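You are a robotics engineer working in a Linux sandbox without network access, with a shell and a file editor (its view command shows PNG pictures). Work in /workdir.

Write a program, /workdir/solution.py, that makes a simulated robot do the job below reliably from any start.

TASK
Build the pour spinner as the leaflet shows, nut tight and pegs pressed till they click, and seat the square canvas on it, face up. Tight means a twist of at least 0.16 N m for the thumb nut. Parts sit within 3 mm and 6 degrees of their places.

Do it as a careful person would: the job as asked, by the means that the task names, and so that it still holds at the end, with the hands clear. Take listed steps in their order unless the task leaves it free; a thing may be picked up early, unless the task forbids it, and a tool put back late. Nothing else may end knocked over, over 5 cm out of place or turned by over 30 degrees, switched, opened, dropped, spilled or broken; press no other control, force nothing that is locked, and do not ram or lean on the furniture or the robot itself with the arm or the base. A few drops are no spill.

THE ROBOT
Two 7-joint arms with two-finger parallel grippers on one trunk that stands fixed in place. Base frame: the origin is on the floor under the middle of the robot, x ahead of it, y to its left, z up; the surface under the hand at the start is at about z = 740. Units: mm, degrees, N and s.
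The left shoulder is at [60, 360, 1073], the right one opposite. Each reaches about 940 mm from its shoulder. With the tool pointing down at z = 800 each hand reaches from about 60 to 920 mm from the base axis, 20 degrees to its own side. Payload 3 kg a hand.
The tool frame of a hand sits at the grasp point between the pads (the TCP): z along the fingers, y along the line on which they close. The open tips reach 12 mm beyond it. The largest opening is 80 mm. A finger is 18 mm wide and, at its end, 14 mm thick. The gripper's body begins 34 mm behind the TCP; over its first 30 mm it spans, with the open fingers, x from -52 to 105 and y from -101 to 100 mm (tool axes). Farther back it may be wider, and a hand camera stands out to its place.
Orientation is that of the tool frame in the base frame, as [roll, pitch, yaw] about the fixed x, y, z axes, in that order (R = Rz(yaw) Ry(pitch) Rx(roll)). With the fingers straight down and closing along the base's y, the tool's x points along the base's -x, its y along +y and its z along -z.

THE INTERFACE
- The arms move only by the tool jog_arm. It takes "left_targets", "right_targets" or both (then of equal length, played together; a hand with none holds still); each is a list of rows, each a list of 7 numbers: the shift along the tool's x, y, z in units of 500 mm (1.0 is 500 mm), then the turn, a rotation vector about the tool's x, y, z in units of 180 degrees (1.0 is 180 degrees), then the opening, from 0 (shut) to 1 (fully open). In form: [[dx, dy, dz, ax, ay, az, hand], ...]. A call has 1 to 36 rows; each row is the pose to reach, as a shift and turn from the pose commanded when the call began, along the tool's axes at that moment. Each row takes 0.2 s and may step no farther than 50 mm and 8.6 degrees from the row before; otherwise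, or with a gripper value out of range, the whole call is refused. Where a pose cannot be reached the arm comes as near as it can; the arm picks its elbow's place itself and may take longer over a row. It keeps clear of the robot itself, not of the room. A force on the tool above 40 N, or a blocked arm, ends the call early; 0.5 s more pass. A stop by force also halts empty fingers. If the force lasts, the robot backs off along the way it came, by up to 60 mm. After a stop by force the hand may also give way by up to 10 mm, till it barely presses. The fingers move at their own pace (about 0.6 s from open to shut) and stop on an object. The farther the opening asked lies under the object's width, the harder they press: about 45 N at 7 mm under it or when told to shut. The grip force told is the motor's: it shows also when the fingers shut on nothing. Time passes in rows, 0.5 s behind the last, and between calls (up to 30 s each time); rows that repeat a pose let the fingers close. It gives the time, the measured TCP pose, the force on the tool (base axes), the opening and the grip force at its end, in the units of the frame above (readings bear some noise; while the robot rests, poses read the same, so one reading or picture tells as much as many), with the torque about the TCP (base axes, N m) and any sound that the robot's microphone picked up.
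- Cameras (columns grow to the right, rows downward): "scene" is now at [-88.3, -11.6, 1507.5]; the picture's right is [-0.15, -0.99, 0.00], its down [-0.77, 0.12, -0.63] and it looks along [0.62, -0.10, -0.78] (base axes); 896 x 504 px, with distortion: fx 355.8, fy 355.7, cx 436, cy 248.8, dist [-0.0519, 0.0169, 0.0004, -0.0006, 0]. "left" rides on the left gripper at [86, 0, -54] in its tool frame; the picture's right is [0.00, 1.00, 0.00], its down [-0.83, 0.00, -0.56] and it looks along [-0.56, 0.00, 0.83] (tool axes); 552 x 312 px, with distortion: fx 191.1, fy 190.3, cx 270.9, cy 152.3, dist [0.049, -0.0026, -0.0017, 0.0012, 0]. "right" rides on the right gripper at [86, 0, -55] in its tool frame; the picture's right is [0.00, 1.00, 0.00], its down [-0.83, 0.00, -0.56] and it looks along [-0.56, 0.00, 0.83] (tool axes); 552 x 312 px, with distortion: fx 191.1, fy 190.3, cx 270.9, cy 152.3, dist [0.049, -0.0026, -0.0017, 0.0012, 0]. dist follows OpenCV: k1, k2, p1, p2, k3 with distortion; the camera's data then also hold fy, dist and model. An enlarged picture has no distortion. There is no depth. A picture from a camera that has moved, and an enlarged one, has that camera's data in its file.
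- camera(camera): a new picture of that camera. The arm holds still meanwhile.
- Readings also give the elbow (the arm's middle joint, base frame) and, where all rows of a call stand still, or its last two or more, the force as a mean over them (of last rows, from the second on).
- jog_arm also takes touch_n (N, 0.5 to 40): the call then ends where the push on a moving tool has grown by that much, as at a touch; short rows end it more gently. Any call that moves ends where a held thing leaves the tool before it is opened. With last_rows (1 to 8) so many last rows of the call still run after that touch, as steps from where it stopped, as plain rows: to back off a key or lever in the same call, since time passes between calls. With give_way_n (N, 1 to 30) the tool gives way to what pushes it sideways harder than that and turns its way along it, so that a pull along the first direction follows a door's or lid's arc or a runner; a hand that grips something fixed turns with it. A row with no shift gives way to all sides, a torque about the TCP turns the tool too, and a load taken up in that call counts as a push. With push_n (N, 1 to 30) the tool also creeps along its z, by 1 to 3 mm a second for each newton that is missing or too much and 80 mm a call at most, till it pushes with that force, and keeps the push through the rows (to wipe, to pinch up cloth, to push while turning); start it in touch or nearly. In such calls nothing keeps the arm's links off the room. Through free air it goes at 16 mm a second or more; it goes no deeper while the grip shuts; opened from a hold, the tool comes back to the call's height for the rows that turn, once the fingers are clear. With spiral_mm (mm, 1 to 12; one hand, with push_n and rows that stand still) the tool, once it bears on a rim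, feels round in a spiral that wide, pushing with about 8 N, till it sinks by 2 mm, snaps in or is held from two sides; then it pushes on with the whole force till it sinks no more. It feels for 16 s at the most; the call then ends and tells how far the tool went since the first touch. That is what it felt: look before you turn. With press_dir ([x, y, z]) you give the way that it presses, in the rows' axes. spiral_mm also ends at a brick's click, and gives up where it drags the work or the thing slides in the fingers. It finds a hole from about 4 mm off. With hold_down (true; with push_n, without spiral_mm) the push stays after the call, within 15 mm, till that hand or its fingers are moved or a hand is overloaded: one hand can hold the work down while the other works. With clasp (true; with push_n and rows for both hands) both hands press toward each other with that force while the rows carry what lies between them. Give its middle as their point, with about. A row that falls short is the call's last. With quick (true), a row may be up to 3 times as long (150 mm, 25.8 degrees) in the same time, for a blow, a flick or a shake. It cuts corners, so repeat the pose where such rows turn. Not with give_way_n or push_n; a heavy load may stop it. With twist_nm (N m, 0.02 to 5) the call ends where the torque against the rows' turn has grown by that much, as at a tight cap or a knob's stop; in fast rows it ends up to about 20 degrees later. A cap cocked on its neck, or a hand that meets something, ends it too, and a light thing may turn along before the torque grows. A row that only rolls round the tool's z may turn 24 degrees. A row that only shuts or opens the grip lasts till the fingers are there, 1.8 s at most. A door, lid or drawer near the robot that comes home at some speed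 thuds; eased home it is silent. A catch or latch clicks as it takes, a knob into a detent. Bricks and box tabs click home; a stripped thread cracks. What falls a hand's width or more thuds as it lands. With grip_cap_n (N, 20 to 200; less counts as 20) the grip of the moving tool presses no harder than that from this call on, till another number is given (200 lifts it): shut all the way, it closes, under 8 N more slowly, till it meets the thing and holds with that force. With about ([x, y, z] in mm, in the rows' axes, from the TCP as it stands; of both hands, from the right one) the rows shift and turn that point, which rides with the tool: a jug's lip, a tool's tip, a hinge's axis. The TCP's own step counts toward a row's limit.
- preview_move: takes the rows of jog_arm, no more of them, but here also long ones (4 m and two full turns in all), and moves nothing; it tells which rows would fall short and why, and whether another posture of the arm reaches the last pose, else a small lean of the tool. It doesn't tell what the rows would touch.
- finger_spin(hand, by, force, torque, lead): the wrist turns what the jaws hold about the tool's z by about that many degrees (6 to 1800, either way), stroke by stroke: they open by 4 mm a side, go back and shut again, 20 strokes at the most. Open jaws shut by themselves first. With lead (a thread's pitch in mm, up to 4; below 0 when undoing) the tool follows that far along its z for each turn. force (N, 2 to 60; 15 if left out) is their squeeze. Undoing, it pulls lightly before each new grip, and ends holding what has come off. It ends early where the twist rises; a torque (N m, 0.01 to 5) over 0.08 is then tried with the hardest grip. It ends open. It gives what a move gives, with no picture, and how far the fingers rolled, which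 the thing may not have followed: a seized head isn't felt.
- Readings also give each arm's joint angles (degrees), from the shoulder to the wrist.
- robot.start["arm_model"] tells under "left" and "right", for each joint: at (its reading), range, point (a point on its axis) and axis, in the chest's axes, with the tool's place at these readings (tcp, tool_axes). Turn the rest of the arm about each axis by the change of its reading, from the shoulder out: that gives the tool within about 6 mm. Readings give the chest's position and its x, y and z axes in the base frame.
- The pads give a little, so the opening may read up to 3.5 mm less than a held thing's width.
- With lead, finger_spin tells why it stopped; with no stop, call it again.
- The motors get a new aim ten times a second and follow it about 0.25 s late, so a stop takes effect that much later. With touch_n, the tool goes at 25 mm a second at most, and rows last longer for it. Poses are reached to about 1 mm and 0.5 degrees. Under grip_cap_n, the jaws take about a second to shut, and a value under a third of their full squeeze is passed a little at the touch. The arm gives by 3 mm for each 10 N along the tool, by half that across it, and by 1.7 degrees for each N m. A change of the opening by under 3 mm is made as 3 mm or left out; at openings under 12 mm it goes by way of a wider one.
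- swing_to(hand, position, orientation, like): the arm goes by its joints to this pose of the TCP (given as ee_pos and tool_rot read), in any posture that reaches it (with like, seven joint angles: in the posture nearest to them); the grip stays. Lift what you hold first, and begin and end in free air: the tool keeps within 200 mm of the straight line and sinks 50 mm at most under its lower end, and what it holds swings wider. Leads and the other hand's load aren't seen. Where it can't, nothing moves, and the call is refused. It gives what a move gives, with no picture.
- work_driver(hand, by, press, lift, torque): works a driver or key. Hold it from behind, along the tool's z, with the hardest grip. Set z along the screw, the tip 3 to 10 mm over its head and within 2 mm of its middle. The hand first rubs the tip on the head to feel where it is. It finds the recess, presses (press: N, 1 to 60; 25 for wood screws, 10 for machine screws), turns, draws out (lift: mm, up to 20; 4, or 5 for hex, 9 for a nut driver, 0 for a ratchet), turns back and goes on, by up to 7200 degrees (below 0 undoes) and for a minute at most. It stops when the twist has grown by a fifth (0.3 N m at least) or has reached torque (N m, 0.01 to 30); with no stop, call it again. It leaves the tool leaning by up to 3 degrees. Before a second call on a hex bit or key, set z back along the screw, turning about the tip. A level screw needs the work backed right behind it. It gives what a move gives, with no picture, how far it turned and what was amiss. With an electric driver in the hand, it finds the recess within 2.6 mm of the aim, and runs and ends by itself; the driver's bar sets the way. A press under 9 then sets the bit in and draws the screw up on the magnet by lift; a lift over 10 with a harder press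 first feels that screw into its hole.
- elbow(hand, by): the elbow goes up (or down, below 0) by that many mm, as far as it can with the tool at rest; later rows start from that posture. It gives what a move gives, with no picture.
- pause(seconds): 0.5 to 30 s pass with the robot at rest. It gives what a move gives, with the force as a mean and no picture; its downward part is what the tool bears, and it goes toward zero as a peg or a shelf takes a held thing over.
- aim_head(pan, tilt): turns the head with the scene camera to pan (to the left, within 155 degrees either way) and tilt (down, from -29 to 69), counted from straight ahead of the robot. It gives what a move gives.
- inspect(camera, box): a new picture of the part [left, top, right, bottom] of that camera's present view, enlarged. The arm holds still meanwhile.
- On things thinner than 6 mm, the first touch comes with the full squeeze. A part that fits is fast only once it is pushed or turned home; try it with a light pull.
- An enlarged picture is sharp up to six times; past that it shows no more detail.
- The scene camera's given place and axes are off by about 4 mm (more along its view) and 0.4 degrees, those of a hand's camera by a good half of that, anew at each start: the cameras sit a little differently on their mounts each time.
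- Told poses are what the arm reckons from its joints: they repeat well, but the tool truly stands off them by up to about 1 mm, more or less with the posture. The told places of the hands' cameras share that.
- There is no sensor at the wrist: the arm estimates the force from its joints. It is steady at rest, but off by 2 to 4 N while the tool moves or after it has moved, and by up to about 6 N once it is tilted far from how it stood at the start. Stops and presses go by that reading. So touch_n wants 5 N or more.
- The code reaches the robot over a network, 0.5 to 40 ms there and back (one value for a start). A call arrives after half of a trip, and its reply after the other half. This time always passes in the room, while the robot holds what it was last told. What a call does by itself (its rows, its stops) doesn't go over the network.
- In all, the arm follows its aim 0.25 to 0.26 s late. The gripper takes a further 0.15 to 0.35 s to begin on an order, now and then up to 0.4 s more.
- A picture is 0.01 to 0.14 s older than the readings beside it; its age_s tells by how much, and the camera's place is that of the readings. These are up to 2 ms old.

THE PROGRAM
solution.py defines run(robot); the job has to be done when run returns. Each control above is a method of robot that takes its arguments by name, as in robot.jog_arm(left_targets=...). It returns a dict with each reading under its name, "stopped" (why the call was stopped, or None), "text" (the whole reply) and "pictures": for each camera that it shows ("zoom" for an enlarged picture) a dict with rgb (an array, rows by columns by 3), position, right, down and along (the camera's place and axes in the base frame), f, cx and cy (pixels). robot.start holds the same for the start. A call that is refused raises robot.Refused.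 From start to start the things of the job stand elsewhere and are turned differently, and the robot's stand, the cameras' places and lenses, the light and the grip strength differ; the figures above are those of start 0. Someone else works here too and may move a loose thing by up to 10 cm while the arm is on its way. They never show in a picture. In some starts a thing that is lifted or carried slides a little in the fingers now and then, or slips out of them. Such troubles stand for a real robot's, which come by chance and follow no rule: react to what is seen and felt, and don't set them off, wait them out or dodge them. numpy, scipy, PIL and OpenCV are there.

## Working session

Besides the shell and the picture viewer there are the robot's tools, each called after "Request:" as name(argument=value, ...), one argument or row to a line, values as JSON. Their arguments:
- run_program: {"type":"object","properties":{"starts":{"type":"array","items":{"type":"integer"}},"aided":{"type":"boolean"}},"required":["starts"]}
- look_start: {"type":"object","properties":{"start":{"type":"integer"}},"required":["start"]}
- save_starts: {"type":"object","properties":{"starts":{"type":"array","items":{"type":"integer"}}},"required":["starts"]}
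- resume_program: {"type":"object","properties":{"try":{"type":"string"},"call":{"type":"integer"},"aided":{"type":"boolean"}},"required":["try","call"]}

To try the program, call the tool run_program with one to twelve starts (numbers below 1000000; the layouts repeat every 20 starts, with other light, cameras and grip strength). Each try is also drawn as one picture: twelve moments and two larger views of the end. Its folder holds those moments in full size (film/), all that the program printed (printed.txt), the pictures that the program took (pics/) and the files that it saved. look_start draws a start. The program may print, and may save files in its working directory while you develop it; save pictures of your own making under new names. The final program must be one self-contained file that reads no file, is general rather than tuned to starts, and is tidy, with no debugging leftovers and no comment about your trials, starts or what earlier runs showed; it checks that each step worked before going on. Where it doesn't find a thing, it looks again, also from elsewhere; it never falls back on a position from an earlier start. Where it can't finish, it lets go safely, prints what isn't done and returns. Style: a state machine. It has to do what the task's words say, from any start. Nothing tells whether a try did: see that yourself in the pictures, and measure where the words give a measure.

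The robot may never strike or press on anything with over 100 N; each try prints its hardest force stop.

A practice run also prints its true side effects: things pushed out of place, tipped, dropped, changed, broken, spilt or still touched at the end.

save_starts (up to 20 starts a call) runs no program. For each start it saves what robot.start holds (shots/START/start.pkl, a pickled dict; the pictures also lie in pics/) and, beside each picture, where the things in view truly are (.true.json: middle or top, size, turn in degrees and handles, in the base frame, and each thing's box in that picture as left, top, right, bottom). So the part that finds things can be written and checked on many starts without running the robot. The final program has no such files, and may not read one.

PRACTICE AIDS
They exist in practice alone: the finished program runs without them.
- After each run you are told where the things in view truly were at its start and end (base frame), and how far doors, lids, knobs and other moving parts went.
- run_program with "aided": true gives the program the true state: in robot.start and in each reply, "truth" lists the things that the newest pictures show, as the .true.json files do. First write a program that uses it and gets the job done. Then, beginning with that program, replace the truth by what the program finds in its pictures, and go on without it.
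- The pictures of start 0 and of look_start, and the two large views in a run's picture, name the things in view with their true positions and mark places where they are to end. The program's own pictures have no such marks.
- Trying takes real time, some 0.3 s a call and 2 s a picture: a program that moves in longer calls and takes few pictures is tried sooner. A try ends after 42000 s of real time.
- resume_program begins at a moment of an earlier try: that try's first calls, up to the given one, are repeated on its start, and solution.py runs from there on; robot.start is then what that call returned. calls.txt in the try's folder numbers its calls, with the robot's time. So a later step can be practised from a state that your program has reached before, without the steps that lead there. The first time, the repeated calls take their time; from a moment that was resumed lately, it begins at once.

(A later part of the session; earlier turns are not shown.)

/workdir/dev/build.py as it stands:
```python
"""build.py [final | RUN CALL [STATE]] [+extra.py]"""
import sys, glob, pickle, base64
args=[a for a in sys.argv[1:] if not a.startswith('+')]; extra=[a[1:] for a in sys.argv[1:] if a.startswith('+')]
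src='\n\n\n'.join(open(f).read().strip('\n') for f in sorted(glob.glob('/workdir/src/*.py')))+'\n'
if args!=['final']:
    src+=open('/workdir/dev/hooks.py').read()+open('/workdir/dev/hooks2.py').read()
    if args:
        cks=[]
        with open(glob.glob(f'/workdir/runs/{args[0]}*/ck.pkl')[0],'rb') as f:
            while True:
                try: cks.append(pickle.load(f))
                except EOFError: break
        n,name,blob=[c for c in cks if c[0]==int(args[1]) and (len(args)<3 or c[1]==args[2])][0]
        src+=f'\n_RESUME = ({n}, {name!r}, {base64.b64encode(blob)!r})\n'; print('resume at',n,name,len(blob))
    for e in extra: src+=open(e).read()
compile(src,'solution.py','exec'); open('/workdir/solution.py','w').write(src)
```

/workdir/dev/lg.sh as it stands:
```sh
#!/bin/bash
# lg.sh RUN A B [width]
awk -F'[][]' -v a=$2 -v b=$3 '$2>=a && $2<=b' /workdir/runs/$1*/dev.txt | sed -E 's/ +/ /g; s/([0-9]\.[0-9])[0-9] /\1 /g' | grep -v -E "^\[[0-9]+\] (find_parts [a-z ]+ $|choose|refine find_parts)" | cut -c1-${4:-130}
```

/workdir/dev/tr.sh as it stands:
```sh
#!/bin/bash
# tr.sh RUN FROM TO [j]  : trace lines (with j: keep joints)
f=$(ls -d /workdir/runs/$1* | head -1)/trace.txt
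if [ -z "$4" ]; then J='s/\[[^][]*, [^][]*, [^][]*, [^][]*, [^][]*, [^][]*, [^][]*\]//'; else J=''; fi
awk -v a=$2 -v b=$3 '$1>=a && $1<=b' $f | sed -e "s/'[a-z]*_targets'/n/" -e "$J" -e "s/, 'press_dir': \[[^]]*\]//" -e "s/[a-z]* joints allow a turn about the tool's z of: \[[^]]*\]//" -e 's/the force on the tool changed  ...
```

Request:
resume_program(
  try="033_start52",
  call=307,
  aided=true,
)

```text
start 52: the program ran to its end; ended at 780 s after 113 calls; force stops 0; side effects: none; picture: runs/034_start52/film.png
truly, at the start (base frame, mm): thrust ring middle [456.0, -307.0, 746.0], turned -151.0 degrees; slotted hub middle [538.0, -257.0, 754.0], turned -143.0 degrees; blue spinner arm middle [404.0, -109.0, 753.0], turned 162.0 degrees; orange spinner arm middle [645.0, 63.0, 753.0], turned -11.0 degrees; square canvas middle [652.0, -410.0, 783.0], turned -96.0 degrees; thumb nut middle [697.0, -16.0, 747.0], turned -148.0 degrees; canvas peg middle [582.0, -5.0, 752.0], turned 52.0 degrees; canvas peg middle [431.0, 12.0, 752.0], turned -126.0 degrees; canvas peg middle [636.0, -269.0, 752.0], turned -92.0 degrees; canvas peg middle [411.0, -371.0, 752.0], turned 87.0 degrees; battery cap middle [560.0, 185.0, 752.0], turned -90.0 degrees; long whisk middle [685.0, 183.0, 841.0], turned -90.0 degrees; canvas rest middle [652.0, -410.0, 757.0], turned -96.0 degrees; green mixing beaker middle [560.0, 270.0, 779.0], turned -90.0 degrees; spinner base middle [660.0, -140.0, 780.0], turned -90.0 degrees; whisk holder middle [685.0, 230.0, 814.0], turned -90.0 degrees
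truly, at the end (base frame, mm): thrust ring middle [660.0, -140.0, 770.0], turned -106.0 degrees; slotted hub middle [660.0, -140.0, 790.0], turned 135.0 degrees; blue spinner arm middle [660.0, -140.0, 805.0], turned 135.0 degrees; orange spinner arm middle [660.0, -140.0, 805.0], turned -135.0 degrees; square canvas middle [660.0, -140.0, 837.0], turned -90.0 degrees; thumb nut middle [660.0, -140.0, 817.0], turned -103.0 degrees; canvas peg middle [722.0, -203.0, 823.0], turned 127.0 degrees; canvas peg middle [722.0, -78.0, 823.0], turned -134.0 degrees; canvas peg middle [598.0, -202.0, 823.0], turned 43.0 degrees; canvas peg middle [599.0, -78.0, 823.0], turned 108.0 degrees; mixer arm middle [535.0, 584.0, 750.0], turned -90.0 degrees; green mixing beaker middle [560.0, 270.0, 779.0], turned -90.0 degrees; mixer stand base middle [645.0, 425.0, 764.0], turned -90.0 degrees; canvas rest middle [652.0, -410.0, 757.0], turned -96.0 degrees
steps done 10 cpu 20
```

```bash
cd /workdir && python3 dev/sm.py 034; python3 dev/build.py && rm -rf dev/src_035 && cp -r src dev/src_035
```

```text
start52  peg:c,FAST308.pc,agdagdagoi.pc, canv:TAKESEATCHECF
     {'measure_cross ': 0.69, 'find_flat base': 0.57, 'measure_spinner base': 0.56, 'calibrate_head ': 0.64} []
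```

Request:
run_program(
  starts=[72,73,74,75,76,77,78,79,90,91,92,93],
  aided=true,
)

```text
start 72: the program ran to its end; ended at 777 s after 406 calls; force stops 0; side effects: none; picture: runs/035_start72/film.png
truly, at the start (base frame, mm): thrust ring middle [456.0, -307.0, 746.0], turned -151.0 degrees; slotted hub middle [538.0, -257.0, 754.0], turned -143.0 degrees; blue spinner arm middle [404.0, -109.0, 753.0], turned 162.0 degrees; orange spinner arm middle [645.0, 63.0, 753.0], turned -11.0 degrees; square canvas middle [652.0, -410.0, 783.0], turned -96.0 degrees; thumb nut middle [697.0, -16.0, 747.0], turned -148.0 degrees; canvas peg middle [582.0, -5.0, 752.0], turned 52.0 degrees; canvas peg middle [431.0, 12.0, 752.0], turned -126.0 degrees; canvas peg middle [636.0, -269.0, 752.0], turned -92.0 degrees; canvas peg middle [411.0, -371.0, 752.0], turned 87.0 degrees; long whisk middle [685.0, 183.0, 841.0], turned -90.0 degrees; battery cap middle [560.0, 185.0, 752.0], turned -90.0 degrees; whisk holder middle [685.0, 230.0, 814.0], turned -90.0 degrees; red-tipped battery middle [685.0, 235.0, 771.0], turned -90.0 degrees; canvas rest middle [652.0, -410.0, 757.0], turned -96.0 degrees; spinner base middle [660.0, -140.0, 780.0], turned -90.0 degrees
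truly, at the end (base frame, mm): thrust ring middle [660.0, -140.0, 770.0], turned -104.0 degrees; slotted hub middle [659.0, -140.0, 790.0], turned 135.0 degrees; blue spinner arm middle [659.0, -140.0, 805.0], turned 135.0 degrees; orange spinner arm middle [659.0, -140.0, 805.0], turned -135.0 degrees; square canvas middle [659.0, -140.0, 837.0], turned -90.0 degrees; thumb nut middle [660.0, -140.0, 817.0], turned -99.0 degrees; canvas peg middle [722.0, -202.0, 823.0], turned 127.0 degrees; canvas peg middle [721.0, -78.0, 823.0], turned -138.0 degrees; canvas peg middle [597.0, -202.0, 823.0], turned 56.0 degrees; canvas peg middle [597.0, -78.0, 823.0], turned 105.0 degrees; mixer arm middle [535.0, 584.0, 750.0], turned -90.0 degrees; green mixing beaker middle [560.0, 270.0, 779.0], turned -90.0 degrees; mixer stand base middle [645.0, 425.0, 764.0], turned -90.0 degrees; canvas rest middle [652.0, -410.0, 757.0], turned -96.0 degrees
steps done 10 cpu 73

start 73: the program ran to its end; ended at 1890 s after 843 calls; force stops 0; side effects: none; picture: runs/035_start73/film.png
truly, at the start (base frame, mm): thrust ring middle [378.0, -117.0, 746.0], turned 20.0 degrees; slotted hub middle [463.0, -31.0, 754.0], turned -21.0 degrees; blue spinner arm middle [656.0, 103.0, 753.0], turned -4.0 degrees; orange spinner arm middle [609.0, 183.0, 753.0], turned 171.0 degrees; square canvas middle [664.0, -285.0, 783.0], turned -80.0 degrees; thumb nut middle [443.0, 247.0, 747.0], turned 39.0 degrees; canvas peg middle [520.0, 70.0, 752.0], turned 170.0 degrees; canvas peg middle [408.0, 45.0, 752.0], turned -79.0 degrees; canvas peg middle [467.0, 133.0, 752.0], turned -81.0 degrees; canvas peg middle [497.0, -96.0, 752.0], turned -83.0 degrees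; long whisk middle [635.0, 283.0, 841.0], turned -90.0 degrees; canvas rest middle [664.0, -285.0, 757.0], turned -80.0 degrees; battery cap middle [510.0, 285.0, 752.0], turned -90.0 degrees; green mixing beaker middle [510.0, 370.0, 779.0], turned -90.0 degrees; spinner base middle [610.0, -40.0, 780.0], turned -90.0 degrees; red-tipped battery middle [635.0, 335.0, 771.0], turned -90.0 degrees
truly, at the end (base frame, mm): slotted hub middle [610.0, -39.0, 790.0], turned -45.0 degrees; blue spinner arm middle [610.0, -39.0, 805.0], turned -44.0 degrees; orange spinner arm middle [610.0, -39.0, 805.0], turned 45.0 degrees; square canvas middle [674.0, -331.0, 779.0], turned -77.0 degrees; thumb nut middle [610.0, -40.0, 817.0], turned 130.0 degrees; canvas peg middle [672.0, 23.0, 823.0], turned 77.0 degrees; canvas peg middle [548.0, -101.0, 823.0], turned -140.0 degrees; canvas peg middle [547.0, 22.0, 823.0], turned -50.0 degrees; canvas peg middle [672.0, -100.0, 823.0], turned -46.0 degrees; green mixing beaker middle [510.0, 370.0, 779.0], turned -90.0 degrees; mixer stand base middle [595.0, 524.0, 764.0], turned -90.0 degrees; mixer arm middle [485.0, 684.0, 750.0], turned -90.0 degrees; long whisk middle [635.0, 283.0, 841.0], turned -90.0 degrees; battery cap middle [510.0, 285.0, 752.0], turned -90.0 degrees; red-tipped battery middle [635.0, 380.0, 771.0], turned -90.0 degrees; red-tipped battery middle [635.0, 335.0, 771.0], turned -90.0 degrees
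[376] take_canvas canvas: the fingers did not close on the part
[466] take_canvas canvas: the fingers did not close on the part
[587] take_canvas canvas: the fingers did not close on the part
[677] take_canvas canvas: the fingers did not close on the part
[797] take_canvas canvas: the fingers did not close on the part
Not fitted: canvas. Last trouble: the hand cannot get at a canvas.
steps done 9 cpu 1040

start 74: the program ran to its end; ended at 822 s after 401 calls; force stops 0; side effects: none; picture: runs/035_start74/film.png
truly, at the start (base frame, mm): thrust ring middle [431.0, 68.0, 746.0], turned 113.0 degrees; slotted hub middle [537.0, -253.0, 754.0], turned -11.0 degrees; blue spinner arm middle [526.0, -92.0, 753.0], turned -75.0 degrees; orange spinner arm middle [618.0, 52.0, 753.0], turned 5.0 degrees; square canvas middle [692.0, -291.0, 783.0], turned -90.0 degrees; thumb nut middle [544.0, -398.0, 747.0], turned -67.0 degrees; canvas peg middle [545.0, 149.0, 752.0], turned -165.0 degrees; canvas peg middle [769.0, -60.0, 752.0], turned 149.0 degrees; canvas peg middle [485.0, -373.0, 752.0], turned 31.0 degrees; canvas peg middle [473.0, -279.0, 752.0], turned -100.0 degrees; long whisk middle [685.0, 233.0, 841.0], turned -90.0 degrees; battery cap middle [560.0, 235.0, 752.0], turned -90.0 degrees; green mixing beaker middle [560.0, 320.0, 779.0], turned -90.0 degrees; whisk holder middle [685.0, 280.0, 814.0], turned -90.0 degrees; red-tipped battery middle [685.0, 285.0, 771.0], turned -90.0 degrees; red-tipped battery middle [685.0, 330.0, 771.0], turned -90.0 degrees
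truly, at the end (base frame, mm): thrust ring middle [660.0, -90.0, 770.0], turned 146.0 degrees; slotted hub middle [660.0, -89.0, 790.0], turned 46.0 degrees; blue spinner arm middle [660.0, -90.0, 805.0], turned 135.0 degrees; orange spinner arm middle [660.0, -90.0, 805.0], turned 46.0 degrees; square canvas middle [661.0, -89.0, 837.0], turned -90.0 degrees; thumb nut middle [660.0, -90.0, 817.0], turned 67.0 degrees; canvas peg middle [722.0, -152.0, 823.0], turned 168.0 degrees; canvas peg middle [721.0, -27.0, 823.0], turned 16.0 degrees; canvas peg middle [599.0, -152.0, 823.0], turned 18.0 degrees; canvas peg middle [598.0, -27.0, 823.0], turned -56.0 degrees; mixer arm middle [535.0, 634.0, 750.0], turned -90.0 degrees; green mixing beaker middle [560.0, 320.0, 779.0], turned -90.0 degrees; mixer stand base middle [645.0, 474.0, 764.0], turned -90.0 degrees; battery cap middle [560.0, 235.0, 752.0], turned -90.0 degrees
steps done 10 cpu 70

start 75: the program ran to its end; ended at 768 s after 386 calls; force stops 0; side effects: none; picture: runs/035_start75/film.png
truly, at the start (base frame, mm): thrust ring middle [406.0, 90.0, 746.0], turned -30.0 degrees; slotted hub middle [378.0, -213.0, 754.0], turned 142.0 degrees; blue spinner arm middle [625.0, 86.0, 753.0], turned -1.0 degrees; orange spinner arm middle [642.0, 209.0, 753.0], turned -8.0 degrees; square canvas middle [642.0, -299.0, 783.0], turned -98.0 degrees; thumb nut middle [462.0, -279.0, 747.0], turned 165.0 degrees; canvas peg middle [452.0, -8.0, 752.0], turned 18.0 degrees; canvas peg middle [551.0, 140.0, 752.0], turned -16.0 degrees; canvas peg middle [539.0, -163.0, 752.0], turned 129.0 degrees; canvas peg middle [485.0, -132.0, 752.0], turned 129.0 degrees; long whisk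 middle [635.0, 283.0, 841.0], turned -90.0 degrees; canvas rest middle [642.0, -299.0, 757.0], turned -98.0 degrees; red-tipped battery middle [635.0, 335.0, 771.0], turned -90.0 degrees; whisk holder middle [635.0, 330.0, 814.0], turned -90.0 degrees; battery cap middle [510.0, 285.0, 752.0], turned -90.0 degrees; red-tipped battery middle [635.0, 380.0, 771.0], turned -90.0 degrees
truly, at the end (base frame, mm): thrust ring middle [610.0, -40.0, 770.0], turned 1.0 degrees; slotted hub middle [610.0, -39.0, 790.0], turned 135.0 degrees; blue spinner arm middle [610.0, -40.0, 805.0], turned -45.0 degrees; orange spinner arm middle [609.0, -40.0, 805.0], turned -135.0 degrees; square canvas middle [610.0, -40.0, 837.0], turned -90.0 degrees; thumb nut middle [610.0, -40.0, 817.0], turned -73.0 degrees; canvas peg middle [548.0, 22.0, 823.0], turned 118.0 degrees; canvas peg middle [672.0, 22.0, 823.0], turned -111.0 degrees; canvas peg middle [547.0, -102.0, 823.0], turned 24.0 degrees; canvas peg middle [672.0, -102.0, 823.0], turned 125.0 degrees; green mixing beaker middle [510.0, 370.0, 779.0], turned -90.0 degrees; mixer stand base middle [595.0, 524.0, 764.0], turned -90.0 degrees; mixer arm middle [485.0, 684.0, 750.0], turned -90.0 degrees; long whisk middle [635.0, 283.0, 841.0], turned -90.0 degrees; battery cap middle [510.0, 285.0, 752.0], turned -90.0 degrees; red-tipped battery middle [635.0, 380.0, 771.0], turned -90.0 degrees
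steps done 10 cpu 69

start 76: the program ran to its end; ended at 772 s after 394 calls; force stops 0; side effects: none; picture: runs/035_start76/film.png
truly, at the start (base frame, mm): thrust ring middle [530.0, 213.0, 746.0], turned -34.0 degrees; slotted hub middle [403.0, -209.0, 754.0], turned -175.0 degrees; blue spinner arm middle [595.0, 104.0, 753.0], turned -5.0 degrees; orange spinner arm middle [621.0, 159.0, 753.0], turned 2.0 degrees; square canvas middle [638.0, -299.0, 783.0], turned -98.0 degrees; thumb nut middle [524.0, -145.0, 747.0], turned 121.0 degrees; canvas peg middle [502.0, 14.0, 752.0], turned 138.0 degrees; canvas peg middle [607.0, 219.0, 752.0], turned 159.0 degrees; canvas peg middle [477.0, -62.0, 752.0], turned 150.0 degrees; canvas peg middle [420.0, -18.0, 752.0], turned -75.0 degrees; long whisk middle [635.0, 283.0, 841.0], turned -90.0 degrees; canvas rest middle [638.0, -299.0, 757.0], turned -98.0 degrees; red-tipped battery middle [635.0, 335.0, 771.0], turned -90.0 degrees; whisk holder middle [635.0, 330.0, 814.0], turned -90.0 degrees; red-tipped battery middle [635.0, 380.0, 771.0], turned -90.0 degrees; green mixing beaker middle [510.0, 370.0, 779.0], turned -90.0 degrees
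truly, at the end (base frame, mm): thrust ring middle [610.0, -40.0, 770.0], turned -49.0 degrees; slotted hub middle [610.0, -40.0, 790.0], turned 134.0 degrees; blue spinner arm middle [610.0, -40.0, 805.0], turned -46.0 degrees; orange spinner arm middle [610.0, -40.0, 805.0], turned -136.0 degrees; square canvas middle [610.0, -41.0, 837.0], turned -91.0 degrees; thumb nut middle [610.0, -40.0, 817.0], turned -163.0 degrees; canvas peg middle [549.0, 23.0, 823.0], turned 135.0 degrees; canvas peg middle [671.0, -103.0, 823.0], turned 123.0 degrees; canvas peg middle [674.0, 21.0, 823.0], turned 146.0 degrees; canvas peg middle [548.0, -101.0, 824.0], turned -138.0 degrees; green mixing beaker middle [510.0, 370.0, 779.0], turned -90.0 degrees; mixer stand base middle [595.0, 524.0, 764.0], turned -90.0 degrees; mixer arm middle [485.0, 684.0, 750.0], turned -90.0 degrees; long whisk middle [635.0, 283.0, 841.0], turned -90.0 degrees; battery cap middle [510.0, 285.0, 752.0], turned -90.0 degrees; red-tipped battery middle [635.0, 380.0, 771.0], turned -90.0 degrees
steps done 10 cpu 67

start 77: the program ran to its end; ended at 765 s after 390 calls; force stops 0; side effects: none; picture: runs/035_start77/film.png
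truly, at the start (base frame, mm): thrust ring middle [399.0, 107.0, 746.0], turned -52.0 degrees; slotted hub middle [487.0, -195.0, 754.0], turned -102.0 degrees; blue spinner arm middle [745.0, -26.0, 753.0], turned 89.0 degrees; orange spinner arm middle [649.0, 140.0, 753.0], turned 10.0 degrees; square canvas middle [634.0, -283.0, 783.0], turned -88.0 degrees; thumb nut middle [464.0, -39.0, 747.0], turned 29.0 degrees; canvas peg middle [428.0, 213.0, 752.0], turned -70.0 degrees; canvas peg middle [582.0, 75.0, 752.0], turned 117.0 degrees; canvas peg middle [454.0, 111.0, 752.0], turned 85.0 degrees; canvas peg middle [320.0, -206.0, 752.0], turned -168.0 degrees; long whisk middle [635.0, 283.0, 841.0], turned -90.0 degrees; canvas rest middle [634.0, -283.0, 757.0], turned -88.0 degrees; spinner base middle [610.0, -40.0, 780.0], turned -90.0 degrees; red-tipped battery middle [635.0, 335.0, 771.0], turned -90.0 degrees; whisk holder middle [635.0, 330.0, 814.0], turned -90.0 degrees; battery cap middle [510.0, 285.0, 752.0], turned -90.0 degrees
truly, at the end (base frame, mm): thrust ring middle [610.0, -40.0, 770.0], turned -22.0 degrees; slotted hub middle [610.0, -40.0, 790.0], turned -45.0 degrees; blue spinner arm middle [610.0, -40.0, 805.0], turned -45.0 degrees; orange spinner arm middle [610.0, -40.0, 805.0], turned -135.0 degrees; square canvas middle [610.0, -40.0, 837.0], turned -90.0 degrees; thumb nut middle [610.0, -40.0, 817.0], turned 164.0 degrees; canvas peg middle [672.0, -102.0, 823.0], turned 139.0 degrees; canvas peg middle [548.0, 22.0, 823.0], turned 93.0 degrees; canvas peg middle [548.0, -101.0, 823.0], turned 16.0 degrees; canvas peg middle [672.0, 22.0, 823.0], turned -142.0 degrees; green mixing beaker middle [510.0, 370.0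, 779.0], turned -90.0 degrees; mixer stand base middle [595.0, 524.0, 764.0], turned -90.0 degrees; mixer arm middle [485.0, 684.0, 750.0], turned -90.0 degrees; long whisk middle [635.0, 283.0, 841.0], turned -90.0 degrees; battery cap middle [510.0, 285.0, 752.0], turned -90.0 degrees; red-tipped battery middle [635.0, 380.0, 771.0], turned -90.0 degrees
steps done 10 cpu 69

start 78: the program ran to its end; ended at 1014 s after 529 calls; force stops 0; side effects: none; picture: runs/035_start78/film.png
truly, at the start (base frame, mm): thrust ring middle [450.0, -18.0, 746.0], turned -153.0 degrees; slotted hub middle [438.0, 138.0, 754.0], turned -158.0 degrees; blue spinner arm middle [422.0, 218.0, 753.0], turned 6.0 degrees; orange spinner arm middle [720.0, 175.0, 753.0], turned 76.0 degrees; square canvas middle [625.0, -279.0, 783.0], turned -65.0 degrees; thumb nut middle [440.0, -83.0, 747.0], turned 180.0 degrees; canvas peg middle [566.0, 209.0, 752.0], turned -91.0 degrees; canvas peg middle [716.0, 6.0, 752.0], turned 95.0 degrees; canvas peg middle [455.0, 44.0, 752.0], turned 3.0 degrees; canvas peg middle [444.0, -319.0, 752.0], turned -170.0 degrees; long whisk middle [635.0, 283.0, 841.0], turned -90.0 degrees; red-tipped battery middle [635.0, 335.0, 771.0], turned -90.0 degrees; whisk holder middle [635.0, 330.0, 814.0], turned -90.0 degrees; red-tipped battery middle [635.0, 380.0, 771.0], turned -90.0 degrees; battery cap middle [510.0, 285.0, 752.0], turned -90.0 degrees; green mixing beaker middle [510.0, 370.0, 779.0], turned -90.0 degrees
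truly, at the end (base frame, mm): thrust ring middle [610.0, -40.0, 770.0], turned -151.0 degrees; slotted hub middle [610.0, -39.0, 790.0], turned -135.0 degrees; blue spinner arm middle [610.0, -40.0, 805.0], turned -45.0 degrees; orange spinner arm middle [610.0, -40.0, 805.0], turned 45.0 degrees; square canvas middle [611.0, -39.0, 837.0], turned -91.0 degrees; thumb nut middle [610.0, -40.0, 817.0], turned -39.0 degrees; canvas peg middle [548.0, -101.0, 823.0], turned -128.0 degrees; canvas peg middle [672.0, 22.0, 823.0], turned 51.0 degrees; canvas peg middle [549.0, 22.0, 823.0], turned -169.0 degrees; canvas peg middle [673.0, -102.0, 823.0], turned -59.0 degrees; green mixing beaker middle [510.0, 370.0, 779.0], turned -90.0 degrees; mixer stand base middle [595.0, 524.0, 764.0], turned -90.0 degrees; mixer arm middle [485.0, 684.0, 750.0], turned -90.0 degrees; long whisk middle [635.0, 283.0, 841.0], turned -90.0 degrees; battery cap middle [510.0, 285.0, 752.0], turned -90.0 degrees; red-tipped battery middle [635.0, 380.0, 771.0], turned -90.0 degrees
[145] grasp nut: the part slipped out of the fingers
[290] grasp peg: the part slipped out of the fingers
[324] offer peg: the part slipped out of the fingers
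steps done 10 cpu 105

start 79: the program ran to its end; ended at 778 s after 395 calls; force stops 0; side effects: none; picture: runs/035_start79/film.png
truly, at the start (base frame, mm): thrust ring middle [383.0, -166.0, 746.0], turned -128.0 degrees; slotted hub middle [546.0, -129.0, 754.0], turned -9.0 degrees; blue spinner arm middle [682.0, 45.0, 753.0], turned -5.0 degrees; orange spinner arm middle [683.0, 136.0, 753.0], turned -165.0 degrees; square canvas middle [618.0, -289.0, 783.0], turned -81.0 degrees; thumb nut middle [444.0, -165.0, 747.0], turned -86.0 degrees; canvas peg middle [480.0, 48.0, 752.0], turned 178.0 degrees; canvas peg middle [487.0, 112.0, 752.0], turned -6.0 degrees; canvas peg middle [502.0, -60.0, 752.0], turned 77.0 degrees; canvas peg middle [398.0, -230.0, 752.0], turned -167.0 degrees; long whisk middle [685.0, 233.0, 841.0], turned -90.0 degrees; canvas rest middle [618.0, -289.0, 757.0], turned -81.0 degrees; battery cap middle [560.0, 235.0, 752.0], turned -90.0 degrees; green mixing beaker middle [560.0, 320.0, 779.0], turned -90.0 degrees; red-tipped battery middle [685.0, 285.0, 771.0], turned -90.0 degrees; whisk holder middle [685.0, 280.0, 814.0], turned -90.0 degrees
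truly, at the end (base frame, mm): thrust ring middle [660.0, -90.0, 770.0], turned -52.0 degrees; slotted hub middle [660.0, -89.0, 790.0], turned -45.0 degrees; blue spinner arm middle [660.0, -89.0, 805.0], turned -45.0 degrees; orange spinner arm middle [660.0, -90.0, 805.0], turned 45.0 degrees; square canvas middle [661.0, -90.0, 837.0], turned -91.0 degrees; thumb nut middle [660.0, -90.0, 817.0], turned 33.0 degrees; canvas peg middle [722.0, -152.0, 823.0], turned 144.0 degrees; canvas peg middle [598.0, -152.0, 823.0], turned -142.0 degrees; canvas peg middle [722.0, -28.0, 823.0], turned -51.0 degrees; canvas peg middle [598.0, -27.0, 823.0], turned -59.0 degrees; mixer arm middle [535.0, 634.0, 750.0], turned -90.0 degrees; green mixing beaker middle [560.0, 320.0, 779.0], turned -90.0 degrees; mixer stand base middle [645.0, 474.0, 764.0], turned -90.0 degrees; canvas rest middle [618.0, -289.0, 757.0], turned -81.0 degrees; battery cap middle [560.0, 235.0, 752.0], turned -90.0 degrees
steps done 10 cpu 63

start 90: the program ran to its end; ended at 823 s after 428 calls; force stops 0; side effects: none; picture: runs/035_start90/film.png
truly, at the start (base frame, mm): thrust ring middle [476.0, 211.0, 746.0], turned 91.0 degrees; slotted hub middle [472.0, -135.0, 754.0], turned 108.0 degrees; blue spinner arm middle [646.0, 87.0, 753.0], turned 1.0 degrees; orange spinner arm middle [615.0, 189.0, 753.0], turned 164.0 degrees; square canvas middle [597.0, -287.0, 783.0], turned -99.0 degrees; thumb nut middle [412.0, 28.0, 747.0], turned 131.0 degrees; canvas peg middle [474.0, -1.0, 752.0], turned 176.0 degrees; canvas peg middle [715.0, 0.0, 752.0], turned -63.0 degrees; canvas peg middle [511.0, 78.0, 752.0], turned 89.0 degrees; canvas peg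 middle [737.0, -152.0, 752.0], turned 109.0 degrees; long whisk middle [635.0, 283.0, 841.0], turned -90.0 degrees; red-tipped battery middle [635.0, 335.0, 771.0], turned -90.0 degrees; whisk holder middle [635.0, 330.0, 814.0], turned -90.0 degrees; battery cap middle [510.0, 285.0, 752.0], turned -90.0 degrees; green mixing beaker middle [510.0, 370.0, 779.0], turned -90.0 degrees; red-tipped battery middle [635.0, 380.0, 771.0], turned -90.0 degrees
truly, at the end (base frame, mm): thrust ring middle [610.0, -40.0, 770.0], turned 119.0 degrees; slotted hub middle [610.0, -39.0, 790.0], turned 45.0 degrees; blue spinner arm middle [610.0, -40.0, 805.0], turned -45.0 degrees; orange spinner arm middle [609.0, -40.0, 805.0], turned 45.0 degrees; square canvas middle [610.0, -40.0, 837.0], turned -90.0 degrees; thumb nut middle [610.0, -40.0, 817.0], turned -108.0 degrees; canvas peg middle [672.0, -102.0, 823.0], turned 142.0 degrees; canvas peg middle [548.0, -102.0, 823.0], turned 35.0 degrees; canvas peg middle [672.0, 22.0, 823.0], turned -174.0 degrees; canvas peg middle [548.0, 22.0, 823.0], turned 144.0 degrees; green mixing beaker middle [510.0, 370.0, 779.0], turned -90.0 degrees; mixer stand base middle [595.0, 524.0, 764.0], turned -90.0 degrees; mixer arm middle [485.0, 684.0, 750.0], turned -90.0 degrees; long whisk middle [635.0, 283.0, 841.0], turned -90.0 degrees; battery cap middle [510.0, 285.0, 752.0], turned -90.0 degrees; red-tipped battery middle [635.0, 380.0, 771.0], turned -90.0 degrees
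steps done 10 cpu 73

start 91: the program ran to its end; ended at 1051 s after 556 calls; force stops 0; side effects: none; picture: runs/035_start91/film.png
truly, at the start (base frame, mm): thrust ring middle [314.0, 48.0, 746.0], turned 63.0 degrees; slotted hub middle [442.0, -27.0, 754.0], turned -71.0 degrees; blue spinner arm middle [644.0, 113.0, 753.0], turned 152.0 degrees; orange spinner arm middle [682.0, 229.0, 753.0], turned -180.0 degrees; square canvas middle [616.0, -299.0, 783.0], turned -81.0 degrees; thumb nut middle [686.0, -187.0, 747.0], turned 38.0 degrees; canvas peg middle [548.0, -142.0, 752.0], turned -82.0 degrees; canvas peg middle [432.0, 98.0, 752.0], turned 77.0 degrees; canvas peg middle [365.0, -149.0, 752.0], turned 158.0 degrees; canvas peg middle [479.0, -174.0, 752.0], turned 63.0 degrees; long whisk middle [635.0, 283.0, 841.0], turned -90.0 degrees; canvas rest middle [616.0, -299.0, 757.0], turned -81.0 degrees; whisk holder middle [635.0, 330.0, 814.0], turned -90.0 degrees; red-tipped battery middle [635.0, 335.0, 771.0], turned -90.0 degrees; red-tipped battery middle [635.0, 380.0, 771.0], turned -90.0 degrees; battery cap middle [510.0, 285.0, 752.0], turned -90.0 degrees
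truly, at the end (base frame, mm): thrust ring middle [610.0, -40.0, 770.0], turned 96.0 degrees; slotted hub middle [610.0, -40.0, 790.0], turned -45.0 degrees; blue spinner arm middle [610.0, -40.0, 805.0], turned -45.0 degrees; orange spinner arm middle [610.0, -40.0, 805.0], turned 45.0 degrees; square canvas middle [610.0, -41.0, 837.0], turned -89.0 degrees; thumb nut middle [610.0, -40.0, 817.0], turned 124.0 degrees; canvas peg middle [672.0, 22.0, 824.0], turned -168.0 degrees; canvas peg middle [672.0, -102.0, 823.0], turned 118.0 degrees; canvas peg middle [548.0, -102.0, 823.0], turned 100.0 degrees; canvas peg middle [548.0, 21.0, 824.0], turned 177.0 degrees; green mixing beaker middle [510.0, 370.0, 779.0], turned -90.0 degrees; mixer stand base middle [595.0, 525.0, 764.0], turned -90.0 degrees; mixer arm middle [485.0, 684.0, 750.0], turned -90.0 degrees; long whisk middle [635.0, 283.0, 841.0], turned -90.0 degrees; battery cap middle [510.0, 285.0, 752.0], turned -90.0 degrees; red-tipped battery middle [635.0, 380.0, 771.0], turned -90.0 degrees
[374] lift_off peg: the peg does not find its pin
steps done 10 cpu 108

start 92: the program ran to its end; ended at 782 s after 400 calls; force stops 0; side effects: none; picture: runs/035_start92/film.png
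truly, at the start (base frame, mm): thrust ring middle [456.0, -307.0, 746.0], turned -151.0 degrees; slotted hub middle [538.0, -257.0, 754.0], turned -143.0 degrees; blue spinner arm middle [404.0, -109.0, 753.0], turned 162.0 degrees; orange spinner arm middle [645.0, 63.0, 753.0], turned -11.0 degrees; square canvas middle [652.0, -410.0, 783.0], turned -96.0 degrees; thumb nut middle [697.0, -16.0, 747.0], turned -148.0 degrees; canvas peg middle [582.0, -5.0, 752.0], turned 52.0 degrees; canvas peg middle [431.0, 12.0, 752.0], turned -126.0 degrees; canvas peg middle [636.0, -269.0, 752.0], turned -92.0 degrees; canvas peg middle [411.0, -371.0, 752.0], turned 87.0 degrees; canvas rest middle [652.0, -410.0, 757.0], turned -96.0 degrees; battery cap middle [560.0, 185.0, 752.0], turned -90.0 degrees; green mixing beaker middle [560.0, 270.0, 779.0], turned -90.0 degrees; spinner base middle [660.0, -140.0, 780.0], turned -90.0 degrees; whisk holder middle [685.0, 230.0, 814.0], turned -90.0 degrees; red-tipped battery middle [685.0, 235.0, 771.0], turned -90.0 degrees
truly, at the end (base frame, mm): thrust ring middle [660.0, -140.0, 770.0], turned -106.0 degrees; slotted hub middle [660.0, -139.0, 790.0], turned -135.0 degrees; blue spinner arm middle [660.0, -140.0, 805.0], turned 135.0 degrees; orange spinner arm middle [660.0, -140.0, 805.0], turned -135.0 degrees; square canvas middle [660.0, -140.0, 837.0], turned -90.0 degrees; thumb nut middle [660.0, -140.0, 817.0], turned -99.0 degrees; canvas peg middle [722.0, -202.0, 823.0], turned 135.0 degrees; canvas peg middle [722.0, -78.0, 823.0], turned -135.0 degrees; canvas peg middle [598.0, -202.0, 823.0], turned 46.0 degrees; canvas peg middle [598.0, -77.0, 823.0], turned 107.0 degrees; mixer arm middle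 [535.0, 584.0, 750.0], turned -90.0 degrees; green mixing beaker middle [560.0, 270.0, 779.0], turned -90.0 degrees; mixer stand base middle [645.0, 425.0, 764.0], turned -90.0 degrees; canvas rest middle [652.0, -410.0, 757.0], turned -96.0 degrees
steps done 10 cpu 72

start 93: the program ran to its end; ended at 1741 s after 795 calls; force stops 0; side effects: none; picture: runs/035_start93/film.png
truly, at the start (base frame, mm): thrust ring middle [378.0, -117.0, 746.0], turned 20.0 degrees; slotted hub middle [463.0, -31.0, 754.0], turned -21.0 degrees; blue spinner arm middle [656.0, 103.0, 753.0], turned -4.0 degrees; orange spinner arm middle [609.0, 183.0, 753.0], turned 171.0 degrees; square canvas middle [664.0, -285.0, 783.0], turned -80.0 degrees; thumb nut middle [442.0, 247.0, 747.0], turned 39.0 degrees; canvas peg middle [520.0, 70.0, 752.0], turned 170.0 degrees; canvas peg middle [408.0, 45.0, 752.0], turned -79.0 degrees; canvas peg middle [467.0, 133.0, 752.0], turned -81.0 degrees; canvas peg middle [497.0, -96.0, 752.0], turned -83.0 degrees; long whisk middle [635.0, 283.0, 841.0], turned -90.0 degrees; red-tipped battery middle [635.0, 335.0, 771.0], turned -90.0 degrees; canvas rest middle [664.0, -285.0, 757.0], turned -80.0 degrees; whisk holder middle [635.0, 330.0, 814.0], turned -90.0 degrees; red-tipped battery middle [635.0, 380.0, 771.0], turned -90.0 degrees; green mixing beaker middle [510.0, 370.0, 779.0], turned -90.0 degrees
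truly, at the end (base frame, mm): slotted hub middle [610.0, -40.0, 790.0], turned -45.0 degrees; blue spinner arm middle [610.0, -40.0, 805.0], turned -45.0 degrees; orange spinner arm middle [610.0, -40.0, 805.0], turned 45.0 degrees; square canvas middle [610.0, -40.0, 837.0], turned -90.0 degrees; canvas peg middle [672.0, 22.0, 823.0], turned 71.0 degrees; canvas peg middle [548.0, -102.0, 823.0], turned -141.0 degrees; canvas peg middle [547.0, 22.0, 823.0], turned -50.0 degrees; canvas peg middle [672.0, -102.0, 823.0], turned -30.0 degrees; green mixing beaker middle [510.0, 370.0, 779.0], turned -90.0 degrees; mixer stand base middle [595.0, 525.0, 764.0], turned -90.0 degrees; mixer arm middle [485.0, 684.0, 750.0], turned -90.0 degrees; long whisk middle [635.0, 283.0, 841.0], turned -90.0 degrees; battery cap middle [510.0, 285.0, 752.0], turned -90.0 degrees; red-tipped battery middle [635.0, 380.0, 771.0], turned -90.0 degrees; red-tipped battery middle [635.0, 335.0, 771.0], turned -90.0 degrees; whisk holder middle [635.0, 330.0, 814.0], turned -90.0 degrees
[357] take_canvas canvas: the fingers did not close on the part
[447] take_canvas canvas: the fingers did not close on the part
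[536] take_canvas canvas: the fingers did not close on the part
[626] take_canvas canvas: the fingers did not close on the part
steps done 10 cpu 590
```

```bash
cd /workdir; python3 dev/sm.py 035_start73 035_start93 035_start91; sh dev/lg.sh 035_start73 350 380 170;  sh dev/tr.sh 035_start73 366 382 | cut -c1-200; sh dev/tr.sh 035_start93 350 360 | cut -c1-200
```

```text
start73  :SV ring:agoi.c, hub:agoi.c, peg:agdagd blue:agoi.c, oran:agoi.c, nut:agoi.sc, peg:agoi.pc,agdagoi.pc,agdagoi.pc,agdagoi.p^oi.pc, canv:TAKE!376rSX400TAKEROOM427X431TAKE!466rSX489TAKEROOM516X520TAKEROOM548X552TAKE!587rSX611TAKEROOM638X642TAKE!677rSX700TAKEROOM727X731TAKEROOM759X763TAKE!797rSX821TAKEROOM836STAKEROOM841F
     {'find_flat base': 0.55, 'measure_base base': 0.69, 'find_flat canvas': 0.47, 'measure_cross ': 0.49, 'measure_spinner base': 0.5, 'calibrate_head ': 0.58, 'identify canvas': 0.23, 'fit canvas': 0.59} []
[353] refine_any find_flat base s=0.6 [609.7 -41.5 739.92] rv[-0. -0. 0.]
[354] refine_any measure_spinner base s=0.5 [610.2 -41.5 739.92] rv[-0. -0. 0.]
[355] refine_any measure_cross s=0.7 [610.8 -40.1 740.01] rv[ 0.1 -0.5 0.1]
[355] refine_any measure_cross s=0.7 [610.5 -40.1 739.92] rv[-0. -0.2 0. ]
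[358] refine measure_base base s=0.9 at [610. -41.1 740. ] d=[-0.2 0.4 0.04] r=[-0. -0. -0.]
[362] refine measure_base base s=0.6 at [610.5 -40. 740. ] d=[0.5 1.0 0.06] r=[-0. -0. 0.]
[363] refine measure_base base s=0.7 at [610.5 -40.1 740.7] d=[ 0.0 -0.0 0.66] r=[-0. -0. -0.]
[369] refine_any measure_canvas canvas s=0.8 [ 663.7 -285.1 775.66] rv[-0.4 -0.1 9.6]
[369] plan_scoop slant 0.8 cost 21.6 yaw -80 along -9.0 [ 643. -217. 811.] dip 54.5 [ 647. -238. 790.] dip 54.5 [ 645. -230. 846.] dip 31.0
[372] refine_any calibrate_head s=0.6 [610.1 -40.7 737.89] rv[-0. -0. 0.]
[376] TROUBLE the fingers did not close on the part
[376] cpu 12.8
[376] == recover canvas 
[380] == review canvas 
[380] == search canvas 
366 None inspect r {camera: right,box: [80,55,442,260]} 
367 722.0 jog r {n: 13} [660.3,-311.5,912.9] [179.9,-15.0,-99.7] [0.4,-1.2,-1.1] 79.6 0.0 
368 723.0 pause r {seconds: 0.5} [660.3,-311.5,912.8] [179.9,-15.0,-99.8] [0.4,-1.1,-1.1] 79.6 0.0 
369 None inspect r {camera: right,box: [64,43,461,267]} 
370 728.9 jog r {n: 17} [643.2,-216.6,841.1] [144.7,0.0,9.5] [-0.2,0.0,-2.6] 79.6 0.1 
371 729.9 pause r {seconds: 0.5} [643.2,-216.8,841.4] [144.7,0.0,9.5] [-0.1,0.7,-1.9] 79.6 0.0 
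372 None inspect r {camera: scene,box: [343,184,492,268]} 
373 737.4 jog r {n: 13,touch_n: 10} [647.0,-239.1,790.5] [144.7,0.0,9.5] [0.7,0.1,-0.9] 79.6 0.1 
374 740.3 jog r {n: 12,touch_n: 12} [645.9,-230.8,846.4] [121.0,-0.2,9.4] [2.6,-0.4,-1.6] 79.6 0.1 
375 743.8 jog r {n: 8} [645.9,-230.6,846.2] [121.0,-0.2,9.4] [1.4,-0.9,-2.4] 17.6 0.2 
376 745.0 jog r {n: 1} [645.9,-230.6,846.2] [121.0,-0.2,9.4] [1.4,-0.9,-2.4] 0.0 29.6 
377 746.5 jog r {n: 1} [645.9,-230.6,846.2] [121.0,-0.2,9.4] [1.4,-0.9,-2.4] 80.1 0.1 
378 747.5 pause r {seconds: 0.5} [645.9,-230.6,846.2] [121.0,-0.2,9.4] [1.4,-0.9,-2.4] 80.1 0.1 
379 749.5 jog r {n: 7,touch_n: 12} [640.7,-202.4,863.8] [121.0,-0.2,9.4] [2.4,-0.8,-0.9] 80.1 0.0 
380 750.2 jog r {n: 1} [640.4,-202.6,874.7] [121.1,-0.1,9.4] [1.7,-0.2,-2.5] 80.1 0.1 
381 751.8 jog r {n: 5} [640.7,-202.8,960.0] [121.1,-0.1,9.4] [0.8,-0.2,-2.0] 80.1 0.1 
382 755.7 jog r {n: 17} [492.6,-381.4,1031.7] [-170.3,-22.1,-104.8] [1.9,0.5,-2.1] 80.1 0.0 
350 None inspect r {camera: right,box: [62,40,465,268]} 
351 701.9 jog r {n: 18} [629.7,-214.2,842.4] [139.0,0.1,9.6] [0.0,-1.0,0.2] 79.6 0.1 
352 702.9 pause r {seconds: 0.5} [630.0,-215.0,842.2] [139.1,0.0,9.5] [0.4,-1.8,0.0] 79.6 0.1 
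353 None inspect r {camera: scene,box: [250,159,411,249]} 
354 710.2 jog r {n: 13,touch_n: 10} [633.6,-238.0,793.0] [139.1,0.0,9.5] [0.0,0.0,-0.4] 79.6 0.1 
355 712.7 jog r {n: 10,touch_n: 12} [631.9,-230.1,841.9] [119.6,0.0,9.5] [1.3,-0.3,-0.8] 79.6 0.1 
356 715.0 jog r {n: 8} [631.8,-230.1,841.7] [119.5,0.0,9.5] [1.2,-0.3,-0.6] 17.6 0.0 
357 716.1 jog r {n: 1} [631.8,-230.1,841.7] [119.5,0.0,9.5] [1.1,-0.3,-0.7] 0.0 31.0 
358 717.6 jog r {n: 1} [632.2,-229.7,841.8] [119.5,0.0,9.5] [0.3,-0.8,-0.4] 80.0 0.0 
359 718.6 pause r {seconds: 0.5} [632.2,-229.7,841.9] [119.5,0.0,9.5] [0.5,-0.7,-0.6] 80.0 0.1 
360 720.6 jog r {n: 7,touch_n: 12} [627.7,-201.9,858.1] [119.6,0.0,9.5] [0.7,-2.5,0.1] 80.0 0.1 
```

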